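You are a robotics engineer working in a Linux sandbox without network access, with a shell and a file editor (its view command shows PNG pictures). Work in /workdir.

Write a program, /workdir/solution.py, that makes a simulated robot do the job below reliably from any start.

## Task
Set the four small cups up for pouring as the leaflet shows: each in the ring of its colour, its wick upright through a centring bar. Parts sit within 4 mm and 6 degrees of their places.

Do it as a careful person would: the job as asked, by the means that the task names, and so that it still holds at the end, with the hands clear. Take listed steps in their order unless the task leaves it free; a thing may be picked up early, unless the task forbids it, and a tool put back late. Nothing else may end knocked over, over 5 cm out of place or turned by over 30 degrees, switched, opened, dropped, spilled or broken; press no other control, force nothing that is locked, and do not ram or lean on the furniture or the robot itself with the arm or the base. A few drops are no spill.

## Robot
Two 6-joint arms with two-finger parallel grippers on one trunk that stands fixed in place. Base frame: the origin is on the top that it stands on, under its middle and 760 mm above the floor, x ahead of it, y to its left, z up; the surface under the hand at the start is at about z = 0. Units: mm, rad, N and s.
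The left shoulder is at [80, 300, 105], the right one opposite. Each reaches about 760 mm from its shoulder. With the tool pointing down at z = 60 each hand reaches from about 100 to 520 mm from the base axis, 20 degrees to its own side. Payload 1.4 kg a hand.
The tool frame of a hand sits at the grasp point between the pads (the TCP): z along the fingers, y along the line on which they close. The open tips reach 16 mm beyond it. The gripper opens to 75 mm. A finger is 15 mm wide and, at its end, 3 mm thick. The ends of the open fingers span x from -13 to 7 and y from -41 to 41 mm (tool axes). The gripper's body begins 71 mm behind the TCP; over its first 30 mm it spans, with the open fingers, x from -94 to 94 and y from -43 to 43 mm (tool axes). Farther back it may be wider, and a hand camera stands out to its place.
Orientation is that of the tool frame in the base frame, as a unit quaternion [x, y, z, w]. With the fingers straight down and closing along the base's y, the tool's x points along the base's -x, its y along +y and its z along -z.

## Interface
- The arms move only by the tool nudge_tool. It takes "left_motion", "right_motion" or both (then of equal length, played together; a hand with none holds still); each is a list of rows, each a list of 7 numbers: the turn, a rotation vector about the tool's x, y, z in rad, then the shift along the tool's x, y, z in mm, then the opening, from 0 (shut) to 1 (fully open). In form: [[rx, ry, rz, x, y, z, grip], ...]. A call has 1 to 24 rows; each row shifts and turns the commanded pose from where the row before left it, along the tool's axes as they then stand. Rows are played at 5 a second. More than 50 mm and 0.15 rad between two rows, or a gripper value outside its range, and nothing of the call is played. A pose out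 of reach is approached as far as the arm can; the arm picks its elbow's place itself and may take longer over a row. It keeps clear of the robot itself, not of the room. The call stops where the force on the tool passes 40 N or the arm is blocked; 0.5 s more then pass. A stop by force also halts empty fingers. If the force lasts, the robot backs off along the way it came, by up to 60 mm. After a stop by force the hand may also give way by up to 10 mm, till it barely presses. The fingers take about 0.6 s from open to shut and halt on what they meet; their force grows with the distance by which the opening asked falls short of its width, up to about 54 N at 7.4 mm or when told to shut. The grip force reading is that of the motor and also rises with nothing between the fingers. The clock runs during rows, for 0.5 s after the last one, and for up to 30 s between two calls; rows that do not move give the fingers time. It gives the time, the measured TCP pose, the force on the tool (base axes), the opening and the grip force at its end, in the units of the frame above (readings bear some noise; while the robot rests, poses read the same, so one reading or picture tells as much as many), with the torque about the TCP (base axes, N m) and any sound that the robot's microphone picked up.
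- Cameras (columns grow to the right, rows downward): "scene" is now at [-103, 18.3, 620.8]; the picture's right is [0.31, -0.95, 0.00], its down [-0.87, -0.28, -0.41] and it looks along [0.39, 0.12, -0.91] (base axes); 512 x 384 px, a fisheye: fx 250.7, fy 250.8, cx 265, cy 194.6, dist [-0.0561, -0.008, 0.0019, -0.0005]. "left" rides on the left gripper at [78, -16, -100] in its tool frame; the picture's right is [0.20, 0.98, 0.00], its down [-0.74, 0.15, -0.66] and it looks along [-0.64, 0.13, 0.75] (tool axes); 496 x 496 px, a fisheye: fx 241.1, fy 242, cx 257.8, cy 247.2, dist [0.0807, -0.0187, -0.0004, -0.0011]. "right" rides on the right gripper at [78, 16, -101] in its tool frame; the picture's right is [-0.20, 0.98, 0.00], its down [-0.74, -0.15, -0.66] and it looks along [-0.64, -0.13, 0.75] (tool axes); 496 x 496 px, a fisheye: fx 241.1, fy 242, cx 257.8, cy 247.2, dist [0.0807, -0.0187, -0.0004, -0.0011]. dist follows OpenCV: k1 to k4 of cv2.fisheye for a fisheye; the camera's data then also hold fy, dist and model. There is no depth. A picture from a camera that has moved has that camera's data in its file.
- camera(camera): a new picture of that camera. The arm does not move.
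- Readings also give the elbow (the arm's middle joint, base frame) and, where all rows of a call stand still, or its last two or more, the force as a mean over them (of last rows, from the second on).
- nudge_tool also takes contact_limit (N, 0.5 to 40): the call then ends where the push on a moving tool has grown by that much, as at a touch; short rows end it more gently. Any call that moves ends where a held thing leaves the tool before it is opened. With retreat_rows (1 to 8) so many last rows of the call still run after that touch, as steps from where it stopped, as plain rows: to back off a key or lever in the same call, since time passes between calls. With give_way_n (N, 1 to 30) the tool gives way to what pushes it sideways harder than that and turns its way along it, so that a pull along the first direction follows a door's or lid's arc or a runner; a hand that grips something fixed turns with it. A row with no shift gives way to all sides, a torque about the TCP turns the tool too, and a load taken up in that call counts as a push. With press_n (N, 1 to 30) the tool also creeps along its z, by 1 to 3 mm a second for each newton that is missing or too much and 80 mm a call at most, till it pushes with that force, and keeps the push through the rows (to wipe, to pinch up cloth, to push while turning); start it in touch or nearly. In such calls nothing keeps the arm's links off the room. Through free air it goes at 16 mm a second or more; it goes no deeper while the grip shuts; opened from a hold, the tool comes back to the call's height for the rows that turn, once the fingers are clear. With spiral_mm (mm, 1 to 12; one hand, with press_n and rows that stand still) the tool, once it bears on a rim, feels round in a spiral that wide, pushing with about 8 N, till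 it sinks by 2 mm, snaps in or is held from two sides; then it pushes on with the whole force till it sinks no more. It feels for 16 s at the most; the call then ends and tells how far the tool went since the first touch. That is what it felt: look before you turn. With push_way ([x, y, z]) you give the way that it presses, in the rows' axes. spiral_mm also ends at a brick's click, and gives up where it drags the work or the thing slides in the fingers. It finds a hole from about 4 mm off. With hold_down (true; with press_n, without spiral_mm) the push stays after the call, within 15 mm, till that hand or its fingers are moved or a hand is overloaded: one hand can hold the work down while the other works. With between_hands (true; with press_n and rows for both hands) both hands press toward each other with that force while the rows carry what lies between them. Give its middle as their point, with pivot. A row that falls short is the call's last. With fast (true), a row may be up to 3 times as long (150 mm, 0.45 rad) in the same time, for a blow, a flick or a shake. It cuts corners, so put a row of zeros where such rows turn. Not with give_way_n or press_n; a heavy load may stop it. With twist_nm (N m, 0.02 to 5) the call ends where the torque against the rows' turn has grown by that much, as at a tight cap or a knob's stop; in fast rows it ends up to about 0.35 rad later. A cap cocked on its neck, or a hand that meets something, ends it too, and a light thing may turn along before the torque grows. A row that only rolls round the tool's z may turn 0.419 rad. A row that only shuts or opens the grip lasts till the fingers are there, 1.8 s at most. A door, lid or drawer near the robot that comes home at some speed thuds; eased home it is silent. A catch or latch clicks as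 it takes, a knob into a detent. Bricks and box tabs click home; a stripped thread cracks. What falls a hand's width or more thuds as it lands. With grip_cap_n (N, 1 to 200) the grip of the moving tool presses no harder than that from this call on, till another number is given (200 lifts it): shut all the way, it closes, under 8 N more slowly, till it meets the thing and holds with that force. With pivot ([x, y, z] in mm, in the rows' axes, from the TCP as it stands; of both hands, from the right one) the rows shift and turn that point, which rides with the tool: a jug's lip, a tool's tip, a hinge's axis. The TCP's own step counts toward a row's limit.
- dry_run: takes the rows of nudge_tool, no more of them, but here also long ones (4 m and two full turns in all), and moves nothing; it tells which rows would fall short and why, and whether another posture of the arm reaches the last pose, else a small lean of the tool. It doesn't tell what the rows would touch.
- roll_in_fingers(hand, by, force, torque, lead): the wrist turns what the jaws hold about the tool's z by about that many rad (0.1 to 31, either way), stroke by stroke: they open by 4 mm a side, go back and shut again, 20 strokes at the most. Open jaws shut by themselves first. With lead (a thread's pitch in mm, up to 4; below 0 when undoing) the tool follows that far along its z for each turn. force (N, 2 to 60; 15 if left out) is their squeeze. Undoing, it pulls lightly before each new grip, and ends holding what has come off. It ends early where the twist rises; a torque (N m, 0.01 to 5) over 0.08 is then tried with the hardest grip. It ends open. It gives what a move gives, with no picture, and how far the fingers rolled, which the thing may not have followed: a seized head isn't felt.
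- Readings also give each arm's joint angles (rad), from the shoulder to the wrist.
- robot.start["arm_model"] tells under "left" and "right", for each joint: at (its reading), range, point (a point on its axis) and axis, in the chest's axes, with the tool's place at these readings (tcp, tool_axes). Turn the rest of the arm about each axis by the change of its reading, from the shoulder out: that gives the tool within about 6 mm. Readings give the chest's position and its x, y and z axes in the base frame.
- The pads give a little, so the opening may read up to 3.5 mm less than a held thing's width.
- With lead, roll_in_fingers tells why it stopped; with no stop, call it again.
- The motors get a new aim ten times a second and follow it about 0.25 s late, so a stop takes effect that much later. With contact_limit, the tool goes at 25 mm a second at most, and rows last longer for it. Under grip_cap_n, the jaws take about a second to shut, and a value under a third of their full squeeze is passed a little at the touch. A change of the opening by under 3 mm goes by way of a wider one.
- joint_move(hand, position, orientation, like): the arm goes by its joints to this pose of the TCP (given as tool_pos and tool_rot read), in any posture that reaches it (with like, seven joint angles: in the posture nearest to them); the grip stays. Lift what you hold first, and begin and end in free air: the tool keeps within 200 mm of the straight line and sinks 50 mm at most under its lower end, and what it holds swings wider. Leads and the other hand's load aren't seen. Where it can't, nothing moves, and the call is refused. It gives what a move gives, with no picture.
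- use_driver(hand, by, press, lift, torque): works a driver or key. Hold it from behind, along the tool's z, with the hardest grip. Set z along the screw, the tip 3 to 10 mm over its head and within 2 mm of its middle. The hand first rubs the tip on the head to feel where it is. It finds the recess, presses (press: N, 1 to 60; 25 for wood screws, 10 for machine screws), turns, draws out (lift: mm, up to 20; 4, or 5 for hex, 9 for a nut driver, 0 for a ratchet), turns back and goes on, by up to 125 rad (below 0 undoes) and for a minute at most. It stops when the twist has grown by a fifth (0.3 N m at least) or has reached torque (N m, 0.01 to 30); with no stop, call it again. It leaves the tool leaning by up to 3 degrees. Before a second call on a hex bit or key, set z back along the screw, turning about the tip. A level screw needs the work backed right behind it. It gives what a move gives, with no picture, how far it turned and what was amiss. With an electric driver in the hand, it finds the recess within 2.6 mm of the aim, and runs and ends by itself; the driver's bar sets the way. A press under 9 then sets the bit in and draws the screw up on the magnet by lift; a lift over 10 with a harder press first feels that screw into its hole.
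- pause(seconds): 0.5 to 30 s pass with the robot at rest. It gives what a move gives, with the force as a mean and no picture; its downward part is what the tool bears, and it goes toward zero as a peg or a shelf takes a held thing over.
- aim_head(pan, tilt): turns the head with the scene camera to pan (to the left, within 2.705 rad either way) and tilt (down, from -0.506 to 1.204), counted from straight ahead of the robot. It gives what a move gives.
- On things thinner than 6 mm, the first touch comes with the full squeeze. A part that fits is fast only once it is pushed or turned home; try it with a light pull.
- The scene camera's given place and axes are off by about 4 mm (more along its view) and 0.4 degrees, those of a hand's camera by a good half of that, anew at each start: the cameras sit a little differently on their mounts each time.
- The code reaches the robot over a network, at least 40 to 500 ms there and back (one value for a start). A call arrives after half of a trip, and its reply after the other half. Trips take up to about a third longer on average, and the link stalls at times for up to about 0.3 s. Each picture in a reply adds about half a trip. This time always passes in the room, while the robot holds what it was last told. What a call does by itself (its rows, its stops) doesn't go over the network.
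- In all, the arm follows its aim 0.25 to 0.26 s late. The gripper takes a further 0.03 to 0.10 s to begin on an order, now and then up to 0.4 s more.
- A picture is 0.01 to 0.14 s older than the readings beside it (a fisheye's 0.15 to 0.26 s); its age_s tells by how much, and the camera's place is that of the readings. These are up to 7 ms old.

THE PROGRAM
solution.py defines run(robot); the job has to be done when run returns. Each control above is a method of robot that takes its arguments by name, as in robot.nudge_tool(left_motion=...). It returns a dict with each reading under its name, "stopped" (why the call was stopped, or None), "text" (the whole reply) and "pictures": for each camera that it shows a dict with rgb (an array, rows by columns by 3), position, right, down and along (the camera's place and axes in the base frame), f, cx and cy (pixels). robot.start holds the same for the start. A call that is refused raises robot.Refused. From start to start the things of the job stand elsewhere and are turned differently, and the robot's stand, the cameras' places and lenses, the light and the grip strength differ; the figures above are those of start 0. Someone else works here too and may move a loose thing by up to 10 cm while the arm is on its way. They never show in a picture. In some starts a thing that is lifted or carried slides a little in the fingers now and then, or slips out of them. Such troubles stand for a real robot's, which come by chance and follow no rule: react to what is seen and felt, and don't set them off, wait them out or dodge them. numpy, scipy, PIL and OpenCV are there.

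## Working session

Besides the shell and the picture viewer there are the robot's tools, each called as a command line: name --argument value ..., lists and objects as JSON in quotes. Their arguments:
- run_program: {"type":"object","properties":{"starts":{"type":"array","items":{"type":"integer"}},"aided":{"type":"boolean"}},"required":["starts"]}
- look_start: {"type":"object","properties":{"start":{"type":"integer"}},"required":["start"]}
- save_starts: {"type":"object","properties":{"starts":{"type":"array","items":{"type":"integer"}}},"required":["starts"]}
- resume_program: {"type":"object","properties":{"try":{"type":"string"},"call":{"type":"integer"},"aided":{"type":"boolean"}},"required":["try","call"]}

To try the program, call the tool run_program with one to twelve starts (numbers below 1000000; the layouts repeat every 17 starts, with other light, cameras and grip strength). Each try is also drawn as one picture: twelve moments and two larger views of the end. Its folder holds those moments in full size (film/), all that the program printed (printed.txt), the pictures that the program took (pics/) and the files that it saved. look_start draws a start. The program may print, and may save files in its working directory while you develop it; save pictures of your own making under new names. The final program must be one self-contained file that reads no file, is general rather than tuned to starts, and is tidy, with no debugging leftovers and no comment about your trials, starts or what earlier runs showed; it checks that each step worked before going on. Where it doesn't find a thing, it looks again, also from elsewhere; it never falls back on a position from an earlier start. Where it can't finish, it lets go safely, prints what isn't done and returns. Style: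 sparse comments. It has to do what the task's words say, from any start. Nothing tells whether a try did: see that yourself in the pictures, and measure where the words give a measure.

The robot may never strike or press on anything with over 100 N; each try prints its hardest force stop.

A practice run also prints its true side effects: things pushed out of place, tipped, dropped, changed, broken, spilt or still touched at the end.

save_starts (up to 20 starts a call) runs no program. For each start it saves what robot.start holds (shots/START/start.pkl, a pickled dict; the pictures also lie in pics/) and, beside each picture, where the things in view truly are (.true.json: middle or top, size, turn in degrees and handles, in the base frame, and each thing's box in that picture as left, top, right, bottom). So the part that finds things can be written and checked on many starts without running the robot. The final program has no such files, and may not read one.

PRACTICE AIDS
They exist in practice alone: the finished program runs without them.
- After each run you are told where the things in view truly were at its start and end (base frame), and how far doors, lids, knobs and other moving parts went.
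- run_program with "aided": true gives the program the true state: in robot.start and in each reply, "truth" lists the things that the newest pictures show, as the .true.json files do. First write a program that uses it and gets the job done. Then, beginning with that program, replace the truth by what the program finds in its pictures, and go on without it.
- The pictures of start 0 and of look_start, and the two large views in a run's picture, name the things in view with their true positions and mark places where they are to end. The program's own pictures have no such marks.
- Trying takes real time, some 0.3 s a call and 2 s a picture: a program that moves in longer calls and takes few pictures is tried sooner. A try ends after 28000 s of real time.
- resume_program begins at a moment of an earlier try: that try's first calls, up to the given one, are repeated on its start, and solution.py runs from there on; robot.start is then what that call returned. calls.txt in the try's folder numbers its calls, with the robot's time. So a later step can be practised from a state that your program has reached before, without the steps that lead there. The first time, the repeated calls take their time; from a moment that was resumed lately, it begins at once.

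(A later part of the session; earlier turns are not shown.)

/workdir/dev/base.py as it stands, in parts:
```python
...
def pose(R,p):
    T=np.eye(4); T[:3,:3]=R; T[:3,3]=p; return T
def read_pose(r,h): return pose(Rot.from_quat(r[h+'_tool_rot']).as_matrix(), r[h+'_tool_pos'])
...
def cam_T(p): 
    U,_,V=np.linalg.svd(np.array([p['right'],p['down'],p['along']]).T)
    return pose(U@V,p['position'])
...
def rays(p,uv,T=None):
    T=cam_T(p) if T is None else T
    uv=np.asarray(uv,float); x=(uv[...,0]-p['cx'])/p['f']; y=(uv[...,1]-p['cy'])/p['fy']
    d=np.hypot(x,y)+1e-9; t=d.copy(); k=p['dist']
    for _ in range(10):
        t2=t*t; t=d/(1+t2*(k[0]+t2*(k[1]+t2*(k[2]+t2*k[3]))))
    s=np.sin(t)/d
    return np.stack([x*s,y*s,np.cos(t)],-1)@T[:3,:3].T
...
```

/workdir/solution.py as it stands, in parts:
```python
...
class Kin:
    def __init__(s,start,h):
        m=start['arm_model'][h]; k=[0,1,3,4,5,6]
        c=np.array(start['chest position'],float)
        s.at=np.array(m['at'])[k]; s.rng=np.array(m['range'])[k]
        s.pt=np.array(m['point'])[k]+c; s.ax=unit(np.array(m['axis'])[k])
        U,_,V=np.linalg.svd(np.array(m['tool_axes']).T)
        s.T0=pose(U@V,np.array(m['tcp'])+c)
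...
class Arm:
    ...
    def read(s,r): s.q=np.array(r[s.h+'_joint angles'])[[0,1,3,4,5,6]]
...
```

View /workdir/dev/m.png

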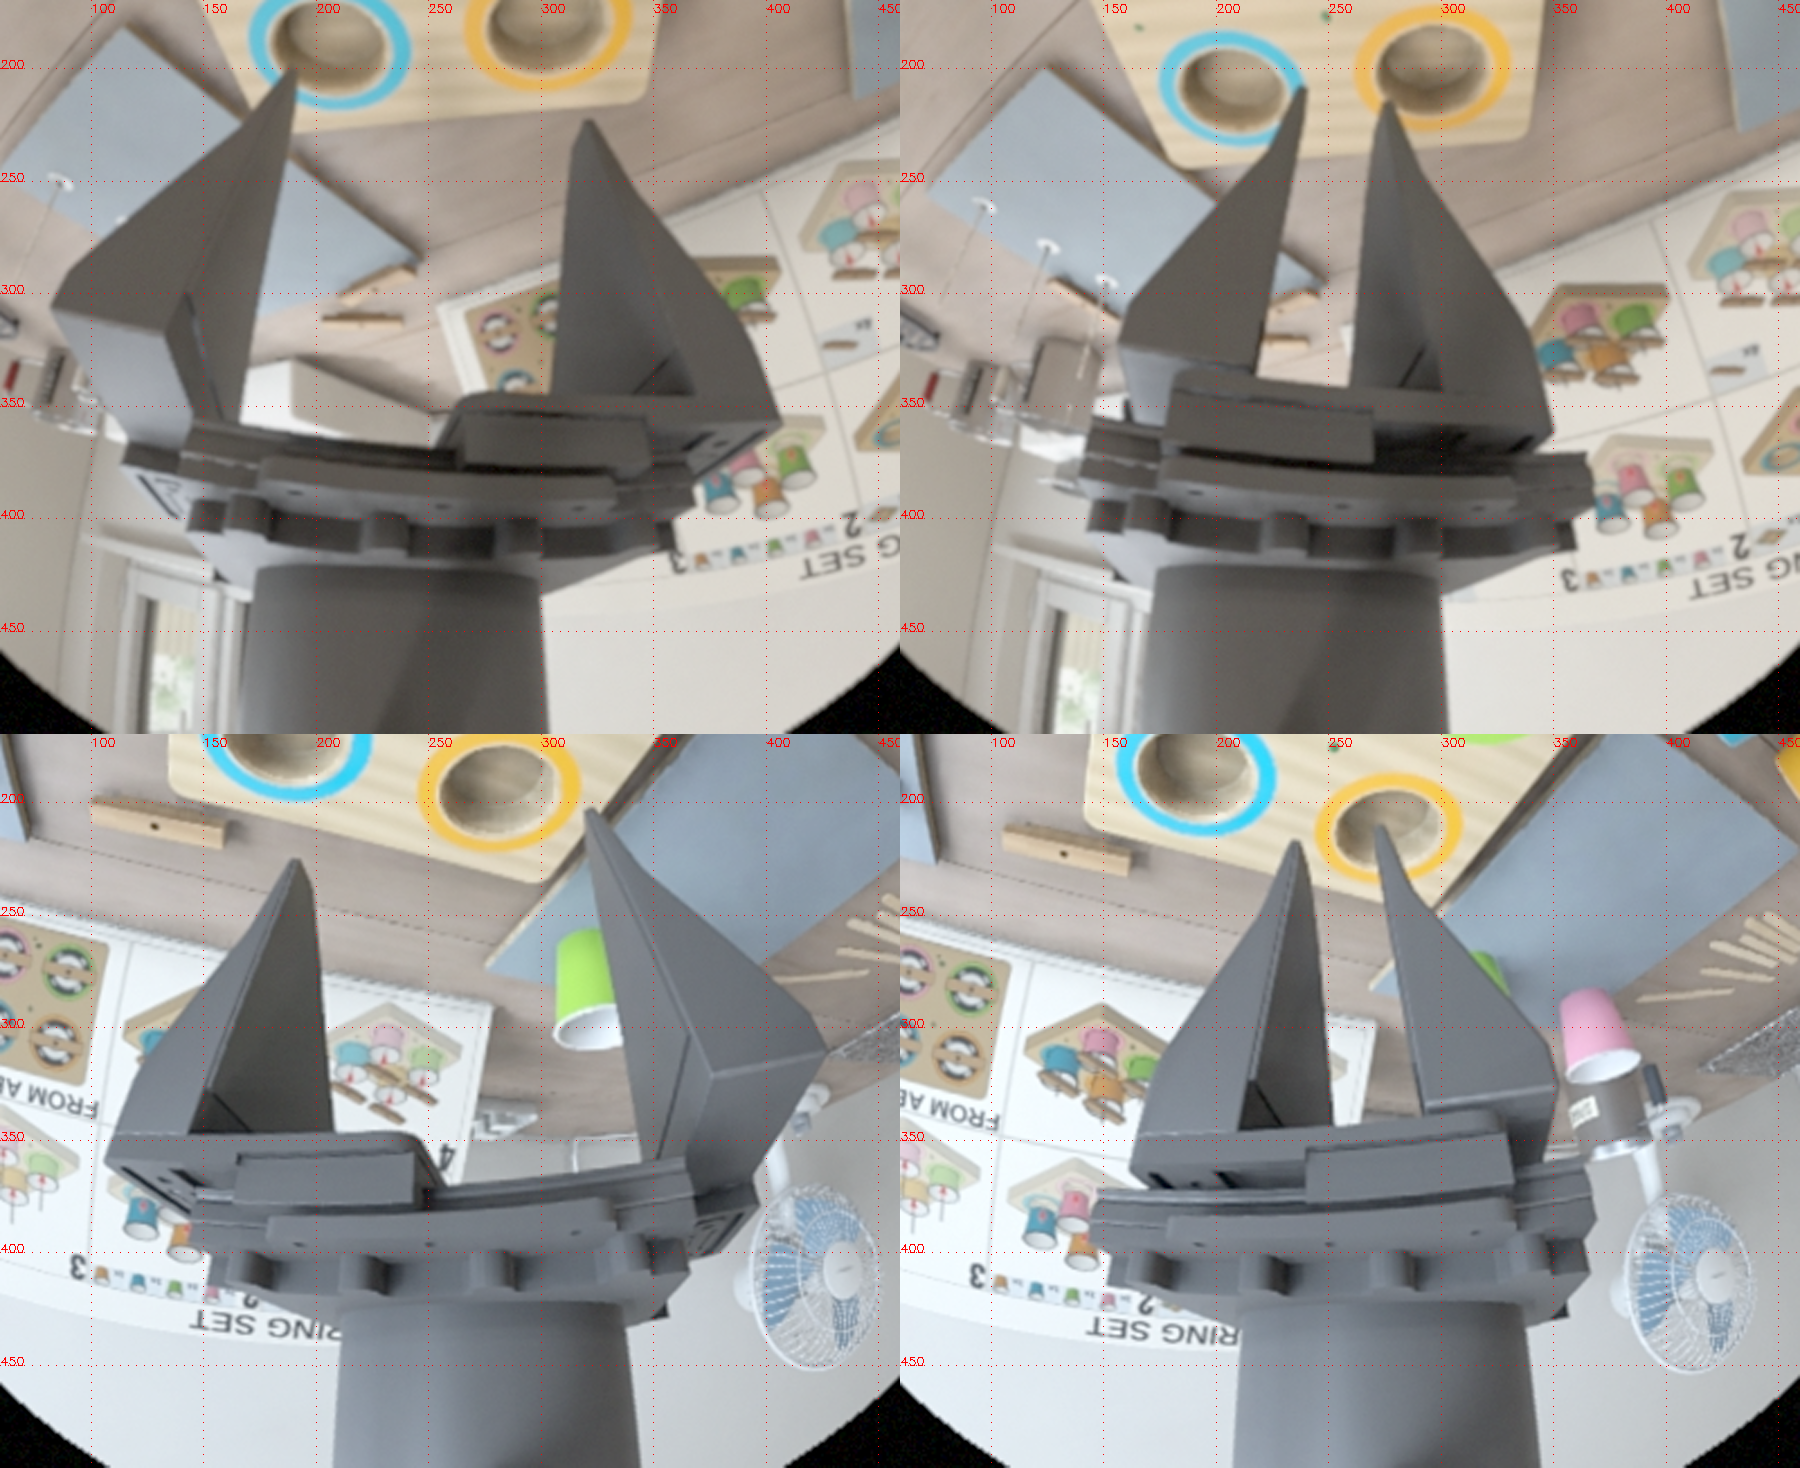

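View /workdir/dev/m2.png

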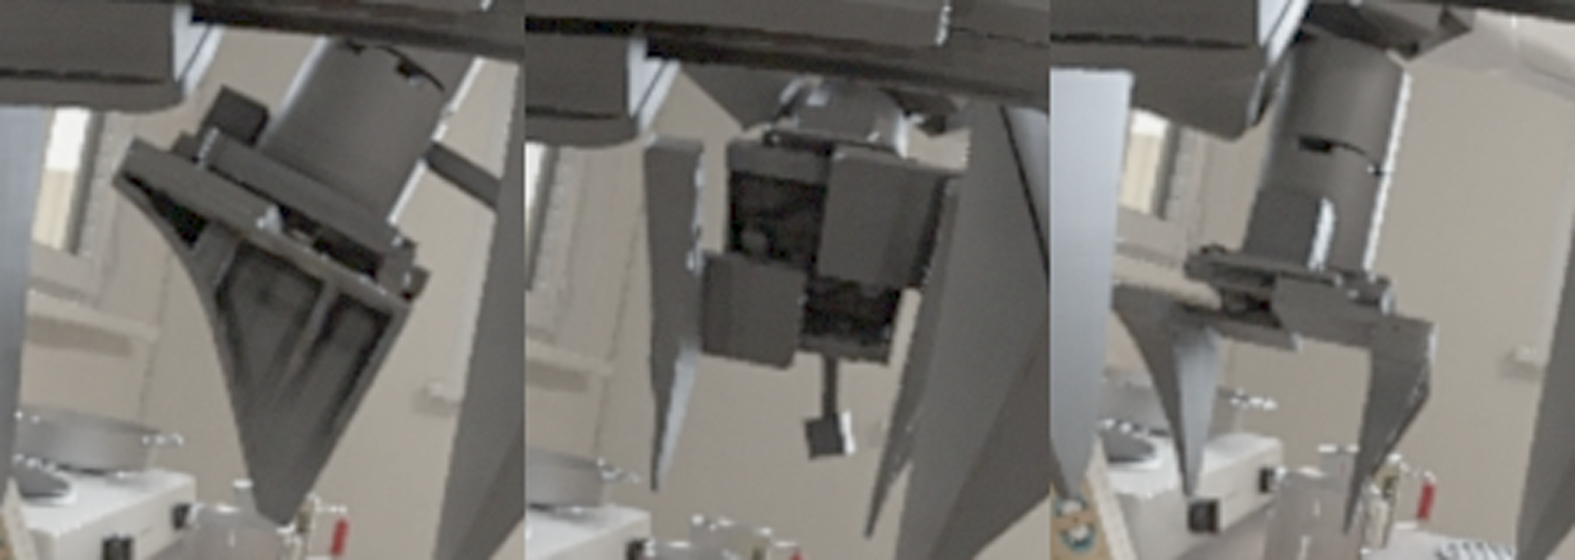

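```bash
cd /workdir/dev; cat > t8.py <<'E'
from base import *
import glob
np.set_printoptions(precision=1,suppress=True,linewidth=200)
Xs={h:[] for h in ('left','right')}
for s in range(17):
    d=pickle.load(open(f'../shots/{s}/start.pkl','rb'))
    for h in Xs: Xs[h].append(np.linalg.inv(read_pose(d,h))@cam_T(d['pictures'][h]))
X={h:pose(Rot.from_matrix([x[:3,:3] for x in Xs[h]]).mean().as_matrix(),np.mean([x[:3,3] for x in Xs[h]],0)) for h in Xs}
for h in X: print(h,np.round(X[h][:3,3],2).tolist(),np.round(Rot.from_matrix(X[h][:3,:3]).as_rotvec(),4).tolist(),np.std([x[:3,3] for x in Xs[h]],0))
p=d['pictures']['left']
def tri(obs,side):
    A=np.zeros((3,3));b=np.zeros(3);Ls=[]
    for (h,w),o in zip((('left',75),('left',19.1),('right',74.8),('right',19.4)),obs):
        if o is None: continue
        uv=[60+(o[0]%900+.5)/2.25-.5,170+(o[1]%733.5+.5)/2.25-.5]; r=rays(p,uv,X[h]); c=X[h][:3,3].copy()
        if h=='right': r[1]*=-1;c[1]*=-1
        c[1]-=side*w/2; M=np.eye(3)-np.outer(r,r);A+=M;b+=M@c;Ls.append((M,c))
    P=np.linalg.solve(A,b);return P,np.array([np.linalg.norm(M@(P-c)) for M,c in Ls])
for n,o in dict(tip=[(295,70),(1304,88),(590,808),(1379,824)],elbow=[(52,305),(1120,345),(827,1050),(1558,1085)],elbow2=[(68,272),(1130,303),(812,1015),(1545,1045)],near=[(163,330),(1257,368),(710,1075),(1425,1108)],conc=[(240,150),(1270,160),(640,895),(1413,890)]).items(): print('A',n,*tri(o,-1))
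for n,o in dict(tip=[(588,120),(1387,102),(296,858),(1296,840)],far=[(573,148),(1375,130),(312,888),(1310,868)],farb=[(552,395),(1349,385),(334,1132),(1334,1125)],nearb=[(694,397),(1443,392),(190,1133),(1240,1128)],outb=[(779,420),(1553,432),(105,1160),(1130,1167)],outm=[(745,330),(1528,330),(135,1075),(1160,1060)],conc=[(637,190),(1425,182),(245,940),(1258,925)],rack=[(462,397),(1178,372),(420,1135),(1502,1112)]).items(): print('B',n,*tri(o,1))
E
python t8.py
```

```text
left [78.24, -16.32, -100.3] [-0.5993, -0.488, 1.3041] [0.2 0.3 0.1]
right [78.05, 16.24, -100.29] [-0.5143, -0.6332, 1.69] [0.5 0.4 0.1]
A tip [ 5.7 -1.  14.5] [0.9 1.4 1.2 1.2]
A elbow [  6.3 -24.  -61.5] [1.3 1.3 1.4 1.2]
A elbow2 [  7.5 -23.7 -55.3] [1.1 1.7 1.4 1.4]
A near [  8.3  -4.1 -62.8] [1.7 1.  1.6 1.1]
A conc [  3.1  -6.3 -13.5] [1.3 2.  3.4 2.3]
B tip [ 5.8  0.8 14.5] [1.4 1.1 1.1 1.4]
B far [-3.1 -0.5 13.3] [1.4 1.1 1.5 1.1]
B farb [-46.8   1.8 -36.1] [1.  1.4 1.  1.4]
B nearb [  5.8   4.9 -62.7] [0.8 0.6 0.7 0.7]
B outb [  3.9  24.2 -67.8] [1.3 0.6 0.7 0.9]
B outm [  6.5  21.9 -49.7] [1.8 0.3 1.6 0.5]
B conc [  5.7   7.3 -14. ] [3.  0.8 1.6 2.1]
B rack [  3.  -34.8 -63. ] [0.9 1.  0.9 1. ]
```

```bash
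cd /workdir
mkdir -p src; cat > src/a_geom.py <<'E'
"""Sets four casting cups up for pouring: cups into their rings, then wicks, then centring bars."""
from functools import cached_property

import cv2
import numpy as np
from scipy.ndimage import gaussian_filter1d
from scipy.optimize import least_squares
from scipy.spatial.transform import Rotation

HANDS = ("left", "right")
SIDE = {"left": 1, "right": -1}
JOINTS = [0, 1, 3, 4, 5, 6]
X, Y, Z = np.eye(3)

# Sizes in mm. The jig's frame lies on its top, with x from the orange ring to the blue one.
RINGS = {"orange": (-1, 1), "blue": (1, 1), "green": (-1, -1), "pink": (1, -1)}
RING_STEP, RING_R, JIG_HALF, JIG_TOP, POCKET = 47.25, 35.9, 95.0, 28.0, 20.0
BOARD_HALF, BOARD_TOP = np.array([100.0, 130.0]), 9.0
CUP_H, CUP_FOOT, CUP_MOUTH, CUP_BEAD, CUP_FLOOR = 62.0, 21.5, 28.0, 1.4, 2.0
WICK_H, WICK_R, TAB_R = 86.0, 1.4, 10.0
BAR_L, BAR_W, BAR_H, BOSS_L, BOSS_H, HOLE_R, FUNNEL_R = 38.0, 8.0, 11.0, 24.0, 3.0, 2.5, 5.5


# ---------------------------------------------------------------- geometry

def unit(v):
    v = np.asarray(v, float)
    return v / (np.linalg.norm(v, axis=-1, keepdims=True) + 1e-12)


def dot(a, b):
    return (a * b).sum(-1)


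def pose(rot=(0, 0, 0), pos=(0, 0, 0)):
    """Transforms from rotation vectors and positions; both broadcast."""
    rot, pos = np.broadcast_arrays(np.asarray(rot, float), np.asarray(pos, float))
    T = np.zeros(rot.shape[:-1] + (4, 4))
    T[..., :3, :3] = Rotation.from_rotvec(rot.reshape(-1, 3).copy()).as_matrix().reshape(rot.shape + (3,))
    T[..., :3, 3] = pos
    T[..., 3, 3] = 1
    return T


def shift(pos):
    return pose(pos=pos)


def turn(axis, degrees):
    return pose(np.radians(degrees)[..., None] * np.asarray(axis, float))


def about(point, T):
    return shift(point) @ T @ shift(-np.asarray(point))


def from_axes(axes, pos):
    u, _, v = np.linalg.svd(np.array(axes, float).T)
    T = shift(pos)
    T[:3, :3] = u @ v
    return T


def inv(T):
    return np.linalg.inv(T)


def rotvec(T):
    return Rotation.from_matrix(T[..., :3, :3]).as_rotvec()


def spin(T, v):
    return np.asarray(v, float) @ np.swapaxes(T[..., :3, :3], -1, -2)


def apply(T, P):
    P = np.asarray(P, float)
    return spin(T, P) + (T[..., :3, 3] if P.ndim == 1 else T[..., None, :3, 3])


def angle(a, b):
    return np.degrees(np.arccos(np.clip(dot(unit(a), unit(b)), -1, 1)))


def heading(v):
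    return np.degrees(np.arctan2(v[..., 1], v[..., 0]))


def align(a, b):
    """The least rotation that takes direction a to direction b."""
    return turn(unit(np.cross(a, b) + 1e-9 * X), angle(a, b))


def circle(n):
    a = (np.arange(n) + 0.5) * 2 * np.pi / n
    return np.c_[np.cos(a), np.sin(a), np.zeros(n)]


def grid(*axes):
    return np.stack(np.meshgrid(*axes, indexing="ij"), -1).reshape(-1, len(axes)).astype(float)


def ramp(v, low, high):
    return np.clip((v - low) / (high - low), 0, 1)


def tool_pose(pos, yaw, pitch, roll=0.0):
    """Fingers down, then leaning forward by pitch with the camera behind them."""
    return shift(pos) @ turn(Z, yaw) @ turn(Y, 180 - np.asarray(pitch, float)) @ turn(Z, roll)


class Chain:
    """One arm's kinematics: a vertical joint, three level ones, then the wrist's yaw and roll."""

    def __init__(self, start, hand):
        model = start["arm_model"][hand]
        chest = from_axes(start["chest axes"], start["chest position"])
        self.limits = np.array(model["range"])[JOINTS]
        self.zero = np.array(model["at"])[JOINTS]
        self.point = apply(chest, np.array(model["point"])[JOINTS])
        self.axis = unit(spin(chest, np.array(model["axis"])[JOINTS]))
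        self.tool = chest @ from_axes(model["tool_axes"], model["tcp"])
        level = np.array([0, 0, np.pi / 2, 0, np.pi / 2, 0])
        self.tool, self.point, self.axis = self.links(level)
        self.zero = level
        self.base = self.point[0] * [1, 1, 0]
        self.wrist = np.array([self.point[4, 0], self.point[4, 1], self.point[5, 2]])

    def links(self, q):
        """The tool's pose, and a point and the axis of each joint."""
        steps = pose((np.asarray(q) - self.zero)[..., None] * self.axis)
        steps[..., :3, 3] = self.point - (steps[..., :3, :3] @ self.point[..., None])[..., 0]
        T = np.broadcast_to(np.eye(4), steps.shape[:-3] + (4, 4))
        points, axes = [], []
        for j in range(6):
            points.append(apply(T, self.point[j]))
            axes.append(spin(T, self.axis[j]))
            T = T @ steps[..., j, :, :]
        return T @ self.tool, np.stack(points, -2), np.stack(axes, -2)

    def forward(self, q):
        return self.links(q)[0]

    def inverse(self, T):
        """Joint angles for tool poses, elbow up; NaN where a pose is out of reach."""
        T = T @ inv(self.tool)
        wrist = apply(T, self.wrist) - self.base
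        yaw = np.arctan2(wrist[..., 1], wrist[..., 0])
        local = pose(-yaw[..., None] * Z) @ T
        ahead = local[..., :3, 0]
        pitch = np.arctan2(-ahead[..., 2], ahead[..., 0])
        pitch = np.where(pitch < -np.pi / 2, pitch + 2 * np.pi, pitch)
        swing = np.arcsin(np.clip(ahead[..., 1], -1, 1))
        rest = pose(-swing[..., None] * Z) @ pose(-pitch[..., None] * Y) @ local
        roll = np.arctan2(rest[..., 2, 1], rest[..., 1, 1])
        flat = [complex(p[0] - self.base[0], p[2]) for p in (*self.point[1:4], self.wrist)]
        upper, fore, hand = np.diff(flat)
        goal = np.hypot(wrist[..., 0], wrist[..., 1]) + 1j * wrist[..., 2] - flat[0] - hand * np.exp(-1j * pitch)
        cos = (abs(goal) ** 2 + abs(upper) ** 2 - abs(fore) ** 2) / (2 * abs(goal) * abs(upper))
        lift = np.angle(goal) + np.arccos(np.where(abs(cos) < 0.9999, cos, np.nan))
        lean = np.angle(upper) - lift
        bend = np.angle(fore) - np.angle(goal - abs(upper) * np.exp(1j * lift))
        sense = np.sign(self.axis[range(6), [2, 1, 1, 1, 2, 0]])
        q = np.stack([yaw, lean, bend - lean, pitch - bend, swing, roll], -1)
        return self.zero + sense * ((q + np.pi) % (2 * np.pi) - np.pi)

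    def margin(self, q):
        return np.nan_to_num(np.minimum(q - self.limits[:, 0], self.limits[:, 1] - q).min(-1), nan=-1.0)
E
cat > dev/t9.py <<'E'
import pickle,time,warnings
exec(open('../src/a_geom.py').read())
np.set_printoptions(precision=4,suppress=True,linewidth=200)
for s in (0,4):
  d=pickle.load(open(f'../shots/{s}/start.pkl','rb'))
  for h in HANDS:
    C=Chain(d,h); rng=np.random.default_rng(0)
    q=rng.uniform([-1.5,-.5,.5,-1,.5,-2],[1.5,1.3,2,1.5,2.6,2],(5000,6)); q=q[q[:,1:4].sum(1)-np.pi/2<2.3]
    T=C.forward(q); t=time.time(); q2=C.inverse(T); e=abs(q2-q)
    ok=np.linalg.norm(T[:,:2,3]-C.base[:2],axis=1)>100
    print(h,time.time()-t,np.nanmedian(e,0),np.nanpercentile(e[ok],99,0),np.isnan(q2).any(1).mean(), np.nanpercentile(abs(C.forward(np.nan_to_num(q2))-T)[:,:3,3],95,0))
    print(C.forward(np.array(d[h+'_joint angles'])[JOINTS])[:3,3],d[h+'_tool_pos'])
print(tool_pose([0,0,0],0,30))
E
cd dev; python t9.py
```

```text
left 0.011880636215209961 [0.0001 0.     0.0001 0.0001 0.0001 0.0001] [3.1411 0.2369 0.0876 0.9185 1.1184 3.1414] 0.0 [0.0622 0.0629 0.0381]
[399.7975 292.8462 115.8151] [399.9, 292.8, 115.8]
right 0.010890960693359375 [0.     0.     0.0001 0.0001 0.0002 0.0001] [3.1412 0.2377 0.0865 0.9184 1.1192 3.1415] 0.0 [0.0385 0.0396 0.0342]
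[ 399.4979 -292.5778  123.1058] [399.3, -292.4, 122.9]
left 0.011648893356323242 [0.0001 0.     0.0001 0.0001 0.0001 0.0001] [3.1411 0.2368 0.0873 0.9186 1.1181 3.1412] 0.0 [0.0531 0.0539 0.0181]
[399.9061 292.8961 117.9189] [399.9, 292.9, 117.9]
right 0.011279821395874023 [0.0001 0.0001 0.0002 0.0002 0.0001 0.0001] [3.1415 0.2352 0.0886 0.9182 1.1214 3.1415] 0.0 [0.0532 0.0531 0.0464]
[ 187.3414 -629.2     115.8889] [187.5, -629.5, 115.9]
[[-0.866  0.     0.5    0.   ]
 [ 0.     1.     0.     0.   ]
 [-0.5    0.    -0.866  0.   ]
 [ 0.     0.     0.     1.   ]]
```

```bash
cd /workdir; ls; ls dev src runs; cat src/a_geom.py
```

```text
dev
pics
runs
shots
solution.py
src
start0
dev:
base.py
cal_006_start1.pkl
cal_006_start16.pkl
ex1.py
ex2.py
ex3.py
ex4.py
ex_common.py
lay.py
m.png
m2.png
m_1.png
m_6.png
mont.py
ov0.png
ov1.png
ov2.png
sw_007_start0.pkl
sw_007_start0.png
sw_007_start10.pkl
sw_007_start10.png
sw_007_start11.pkl
sw_007_start11.png
sw_007_start13.pkl
sw_007_start13.png
sw_007_start14.pkl
sw_007_start14.png
sw_007_start15.pkl
sw_007_start15.png
sw_007_start16.pkl
sw_007_start16.png
sw_007_start3.pkl
sw_007_start3.png
sw_007_start4.pkl
sw_007_start4.png
sw_007_start6.pkl
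sw_007_start6.png
sw_007_start7.pkl
sw_007_start7.png
sw_007_start9.pkl
sw_007_start9.png
t1.py
t2.py
t3.py
t4.py
t5.py
t6.py
t7.py
t8.py
t9.py

runs:
002_start1
003_start0
004_start0
005_start10
006_start1
006_start16
007_start0
007_start10
007_start11
007_start13
007_start14
007_start15
007_start16
007_start3
007_start4
007_start6
007_start7
007_start9

src:
a_geom.py
"""Sets four casting cups up for pouring: cups into their rings, then wicks, then centring bars."""
from functools import cached_property

import cv2
import numpy as np
from scipy.ndimage import gaussian_filter1d
from scipy.optimize import least_squares
from scipy.spatial.transform import Rotation

HANDS = ("left", "right")
SIDE = {"left": 1, "right": -1}
JOINTS = [0, 1, 3, 4, 5, 6]
X, Y, Z = np.eye(3)

# Sizes in mm. The jig's frame lies on its top, with x from the orange ring to the blue one.
RINGS = {"orange": (-1, 1), "blue": (1, 1), "green": (-1, -1), "pink": (1, -1)}
RING_STEP, RING_R, JIG_HALF, JIG_TOP, POCKET = 47.25, 35.9, 95.0, 28.0, 20.0
BOARD_HALF, BOARD_TOP = np.array([100.0, 130.0]), 9.0
CUP_H, CUP_FOOT, CUP_MOUTH, CUP_BEAD, CUP_FLOOR = 62.0, 21.5, 28.0, 1.4, 2.0
WICK_H, WICK_R, TAB_R = 86.0, 1.4, 10.0
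BAR_L, BAR_W, BAR_H, BOSS_L, BOSS_H, HOLE_R, FUNNEL_R = 38.0, 8.0, 11.0, 24.0, 3.0, 2.5, 5.5


# ---------------------------------------------------------------- geometry

def unit(v):
    v = np.asarray(v, float)
    return v / (np.linalg.norm(v, axis=-1, keepdims=True) + 1e-12)


def dot(a, b):
    return (a * b).sum(-1)


def pose(rot=(0, 0, 0), pos=(0, 0, 0)):
    """Transforms from rotation vectors and positions; both broadcast."""
    rot, pos = np.broadcast_arrays(np.asarray(rot, float), np.asarray(pos, float))
    T = np.zeros(rot.shape[:-1] + (4, 4))
    T[..., :3, :3] = Rotation.from_rotvec(rot.reshape(-1, 3).copy()).as_matrix().reshape(rot.shape + (3,))
    T[..., :3, 3] = pos
    T[..., 3, 3] = 1
    return T


def shift(pos):
    return pose(pos=pos)


def turn(axis, degrees):
    return pose(np.radians(degrees)[..., None] * np.asarray(axis, float))


def about(point, T):
    return shift(point) @ T @ shift(-np.asarray(point))


def from_axes(axes, pos):
    u, _, v = np.linalg.svd(np.array(axes, float).T)
    T = shift(pos)
    T[:3, :3] = u @ v
    return T


def inv(T):
    return np.linalg.inv(T)


def rotvec(T):
    return Rotation.from_matrix(T[..., :3, :3]).as_rotvec()


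def spin(T, v):
    return np.asarray(v, float) @ np.swapaxes(T[..., :3, :3], -1, -2)


def apply(T, P):
    P = np.asarray(P, float)
    return spin(T, P) + (T[..., :3, 3] if P.ndim == 1 else T[..., None, :3, 3])


def angle(a, b):
    return np.degrees(np.arccos(np.clip(dot(unit(a), unit(b)), -1, 1)))


def heading(v):
    return np.degrees(np.arctan2(v[..., 1], v[..., 0]))


def align(a, b):
    """The least rotation that takes direction a to direction b."""
    return turn(unit(np.cross(a, b) + 1e-9 * X), angle(a, b))


def circle(n):
    a = (np.arange(n) + 0.5) * 2 * np.pi / n
    return np.c_[np.cos(a), np.sin(a), np.zeros(n)]


def grid(*axes):
    return np.stack(np.meshgrid(*axes, indexing="ij"), -1).reshape(-1, len(axes)).astype(float)


def ramp(v, low, high):
    return np.clip((v - low) / (high - low), 0, 1)


def tool_pose(pos, yaw, pitch, roll=0.0):
    """Fingers down, then leaning forward by pitch with the camera behind them."""
    return shift(pos) @ turn(Z, yaw) @ turn(Y, 180 - np.asarray(pitch, float)) @ turn(Z, roll)


class Chain:
    """One arm's kinematics: a vertical joint, three level ones, then the wrist's yaw and roll."""

    def __init__(self, start, hand):
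        model = start["arm_model"][hand]
        chest = from_axes(start["chest axes"], start["chest position"])
        self.limits = np.array(model["range"])[JOINTS]
        self.zero = np.array(model["at"])[JOINTS]
        self.point = apply(chest, np.array(model["point"])[JOINTS])
        self.axis = unit(spin(chest, np.array(model["axis"])[JOINTS]))
        self.tool = chest @ from_axes(model["tool_axes"], model["tcp"])
        level = np.array([0, 0, np.pi / 2, 0, np.pi / 2, 0])
        self.tool, self.point, self.axis = self.links(level)
        self.zero = level
        self.base = self.point[0] * [1, 1, 0]
        self.wrist = np.array([self.point[4, 0], self.point[4, 1], self.point[5, 2]])

    def links(self, q):
        """The tool's pose, and a point and the axis of each joint."""
        steps = pose((np.asarray(q) - self.zero)[..., None] * self.axis)
        steps[..., :3, 3] = self.point - (steps[..., :3, :3] @ self.point[..., None])[..., 0]
        T = np.broadcast_to(np.eye(4), steps.shape[:-3] + (4, 4))
        points, axes = [], []
        for j in range(6):
            points.append(apply(T, self.point[j]))
            axes.append(spin(T, self.axis[j]))
            T = T @ steps[..., j, :, :]
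        return T @ self.tool, np.stack(points, -2), np.stack(axes, -2)

    def forward(self, q):
        return self.links(q)[0]

    def inverse(self, T):
        """Joint angles for tool poses, elbow up; NaN where a pose is out of reach."""
        T = T @ inv(self.tool)
        wrist = apply(T, self.wrist) - self.base
        yaw = np.arctan2(wrist[..., 1], wrist[..., 0])
        local = pose(-yaw[..., None] * Z) @ T
        ahead = local[..., :3, 0]
        pitch = np.arctan2(-ahead[..., 2], ahead[..., 0])
        pitch = np.where(pitch < -np.pi / 2, pitch + 2 * np.pi, pitch)
        swing = np.arcsin(np.clip(ahead[..., 1], -1, 1))
        rest = pose(-swing[..., None] * Z) @ pose(-pitch[..., None] * Y) @ local
        roll = np.arctan2(rest[..., 2, 1], rest[..., 1, 1])
        flat = [complex(p[0] - self.base[0], p[2]) for p in (*self.point[1:4], self.wrist)]
        upper, fore, hand = np.diff(flat)
        goal = np.hypot(wrist[..., 0], wrist[..., 1]) + 1j * wrist[..., 2] - flat[0] - hand * np.exp(-1j * pitch)
        cos = (abs(goal) ** 2 + abs(upper) ** 2 - abs(fore) ** 2) / (2 * abs(goal) * abs(upper))
        lift = np.angle(goal) + np.arccos(np.where(abs(cos) < 0.9999, cos, np.nan))
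        lean = np.angle(upper) - lift
        bend = np.angle(fore) - np.angle(goal - abs(upper) * np.exp(1j * lift))
        sense = np.sign(self.axis[range(6), [2, 1, 1, 1, 2, 0]])
        q = np.stack([yaw, lean, bend - lean, pitch - bend, swing, roll], -1)
        return self.zero + sense * ((q + np.pi) % (2 * np.pi) - np.pi)

    def margin(self, q):
        return np.nan_to_num(np.minimum(q - self.limits[:, 0], self.limits[:, 1] - q).min(-1), nan=-1.0)
```

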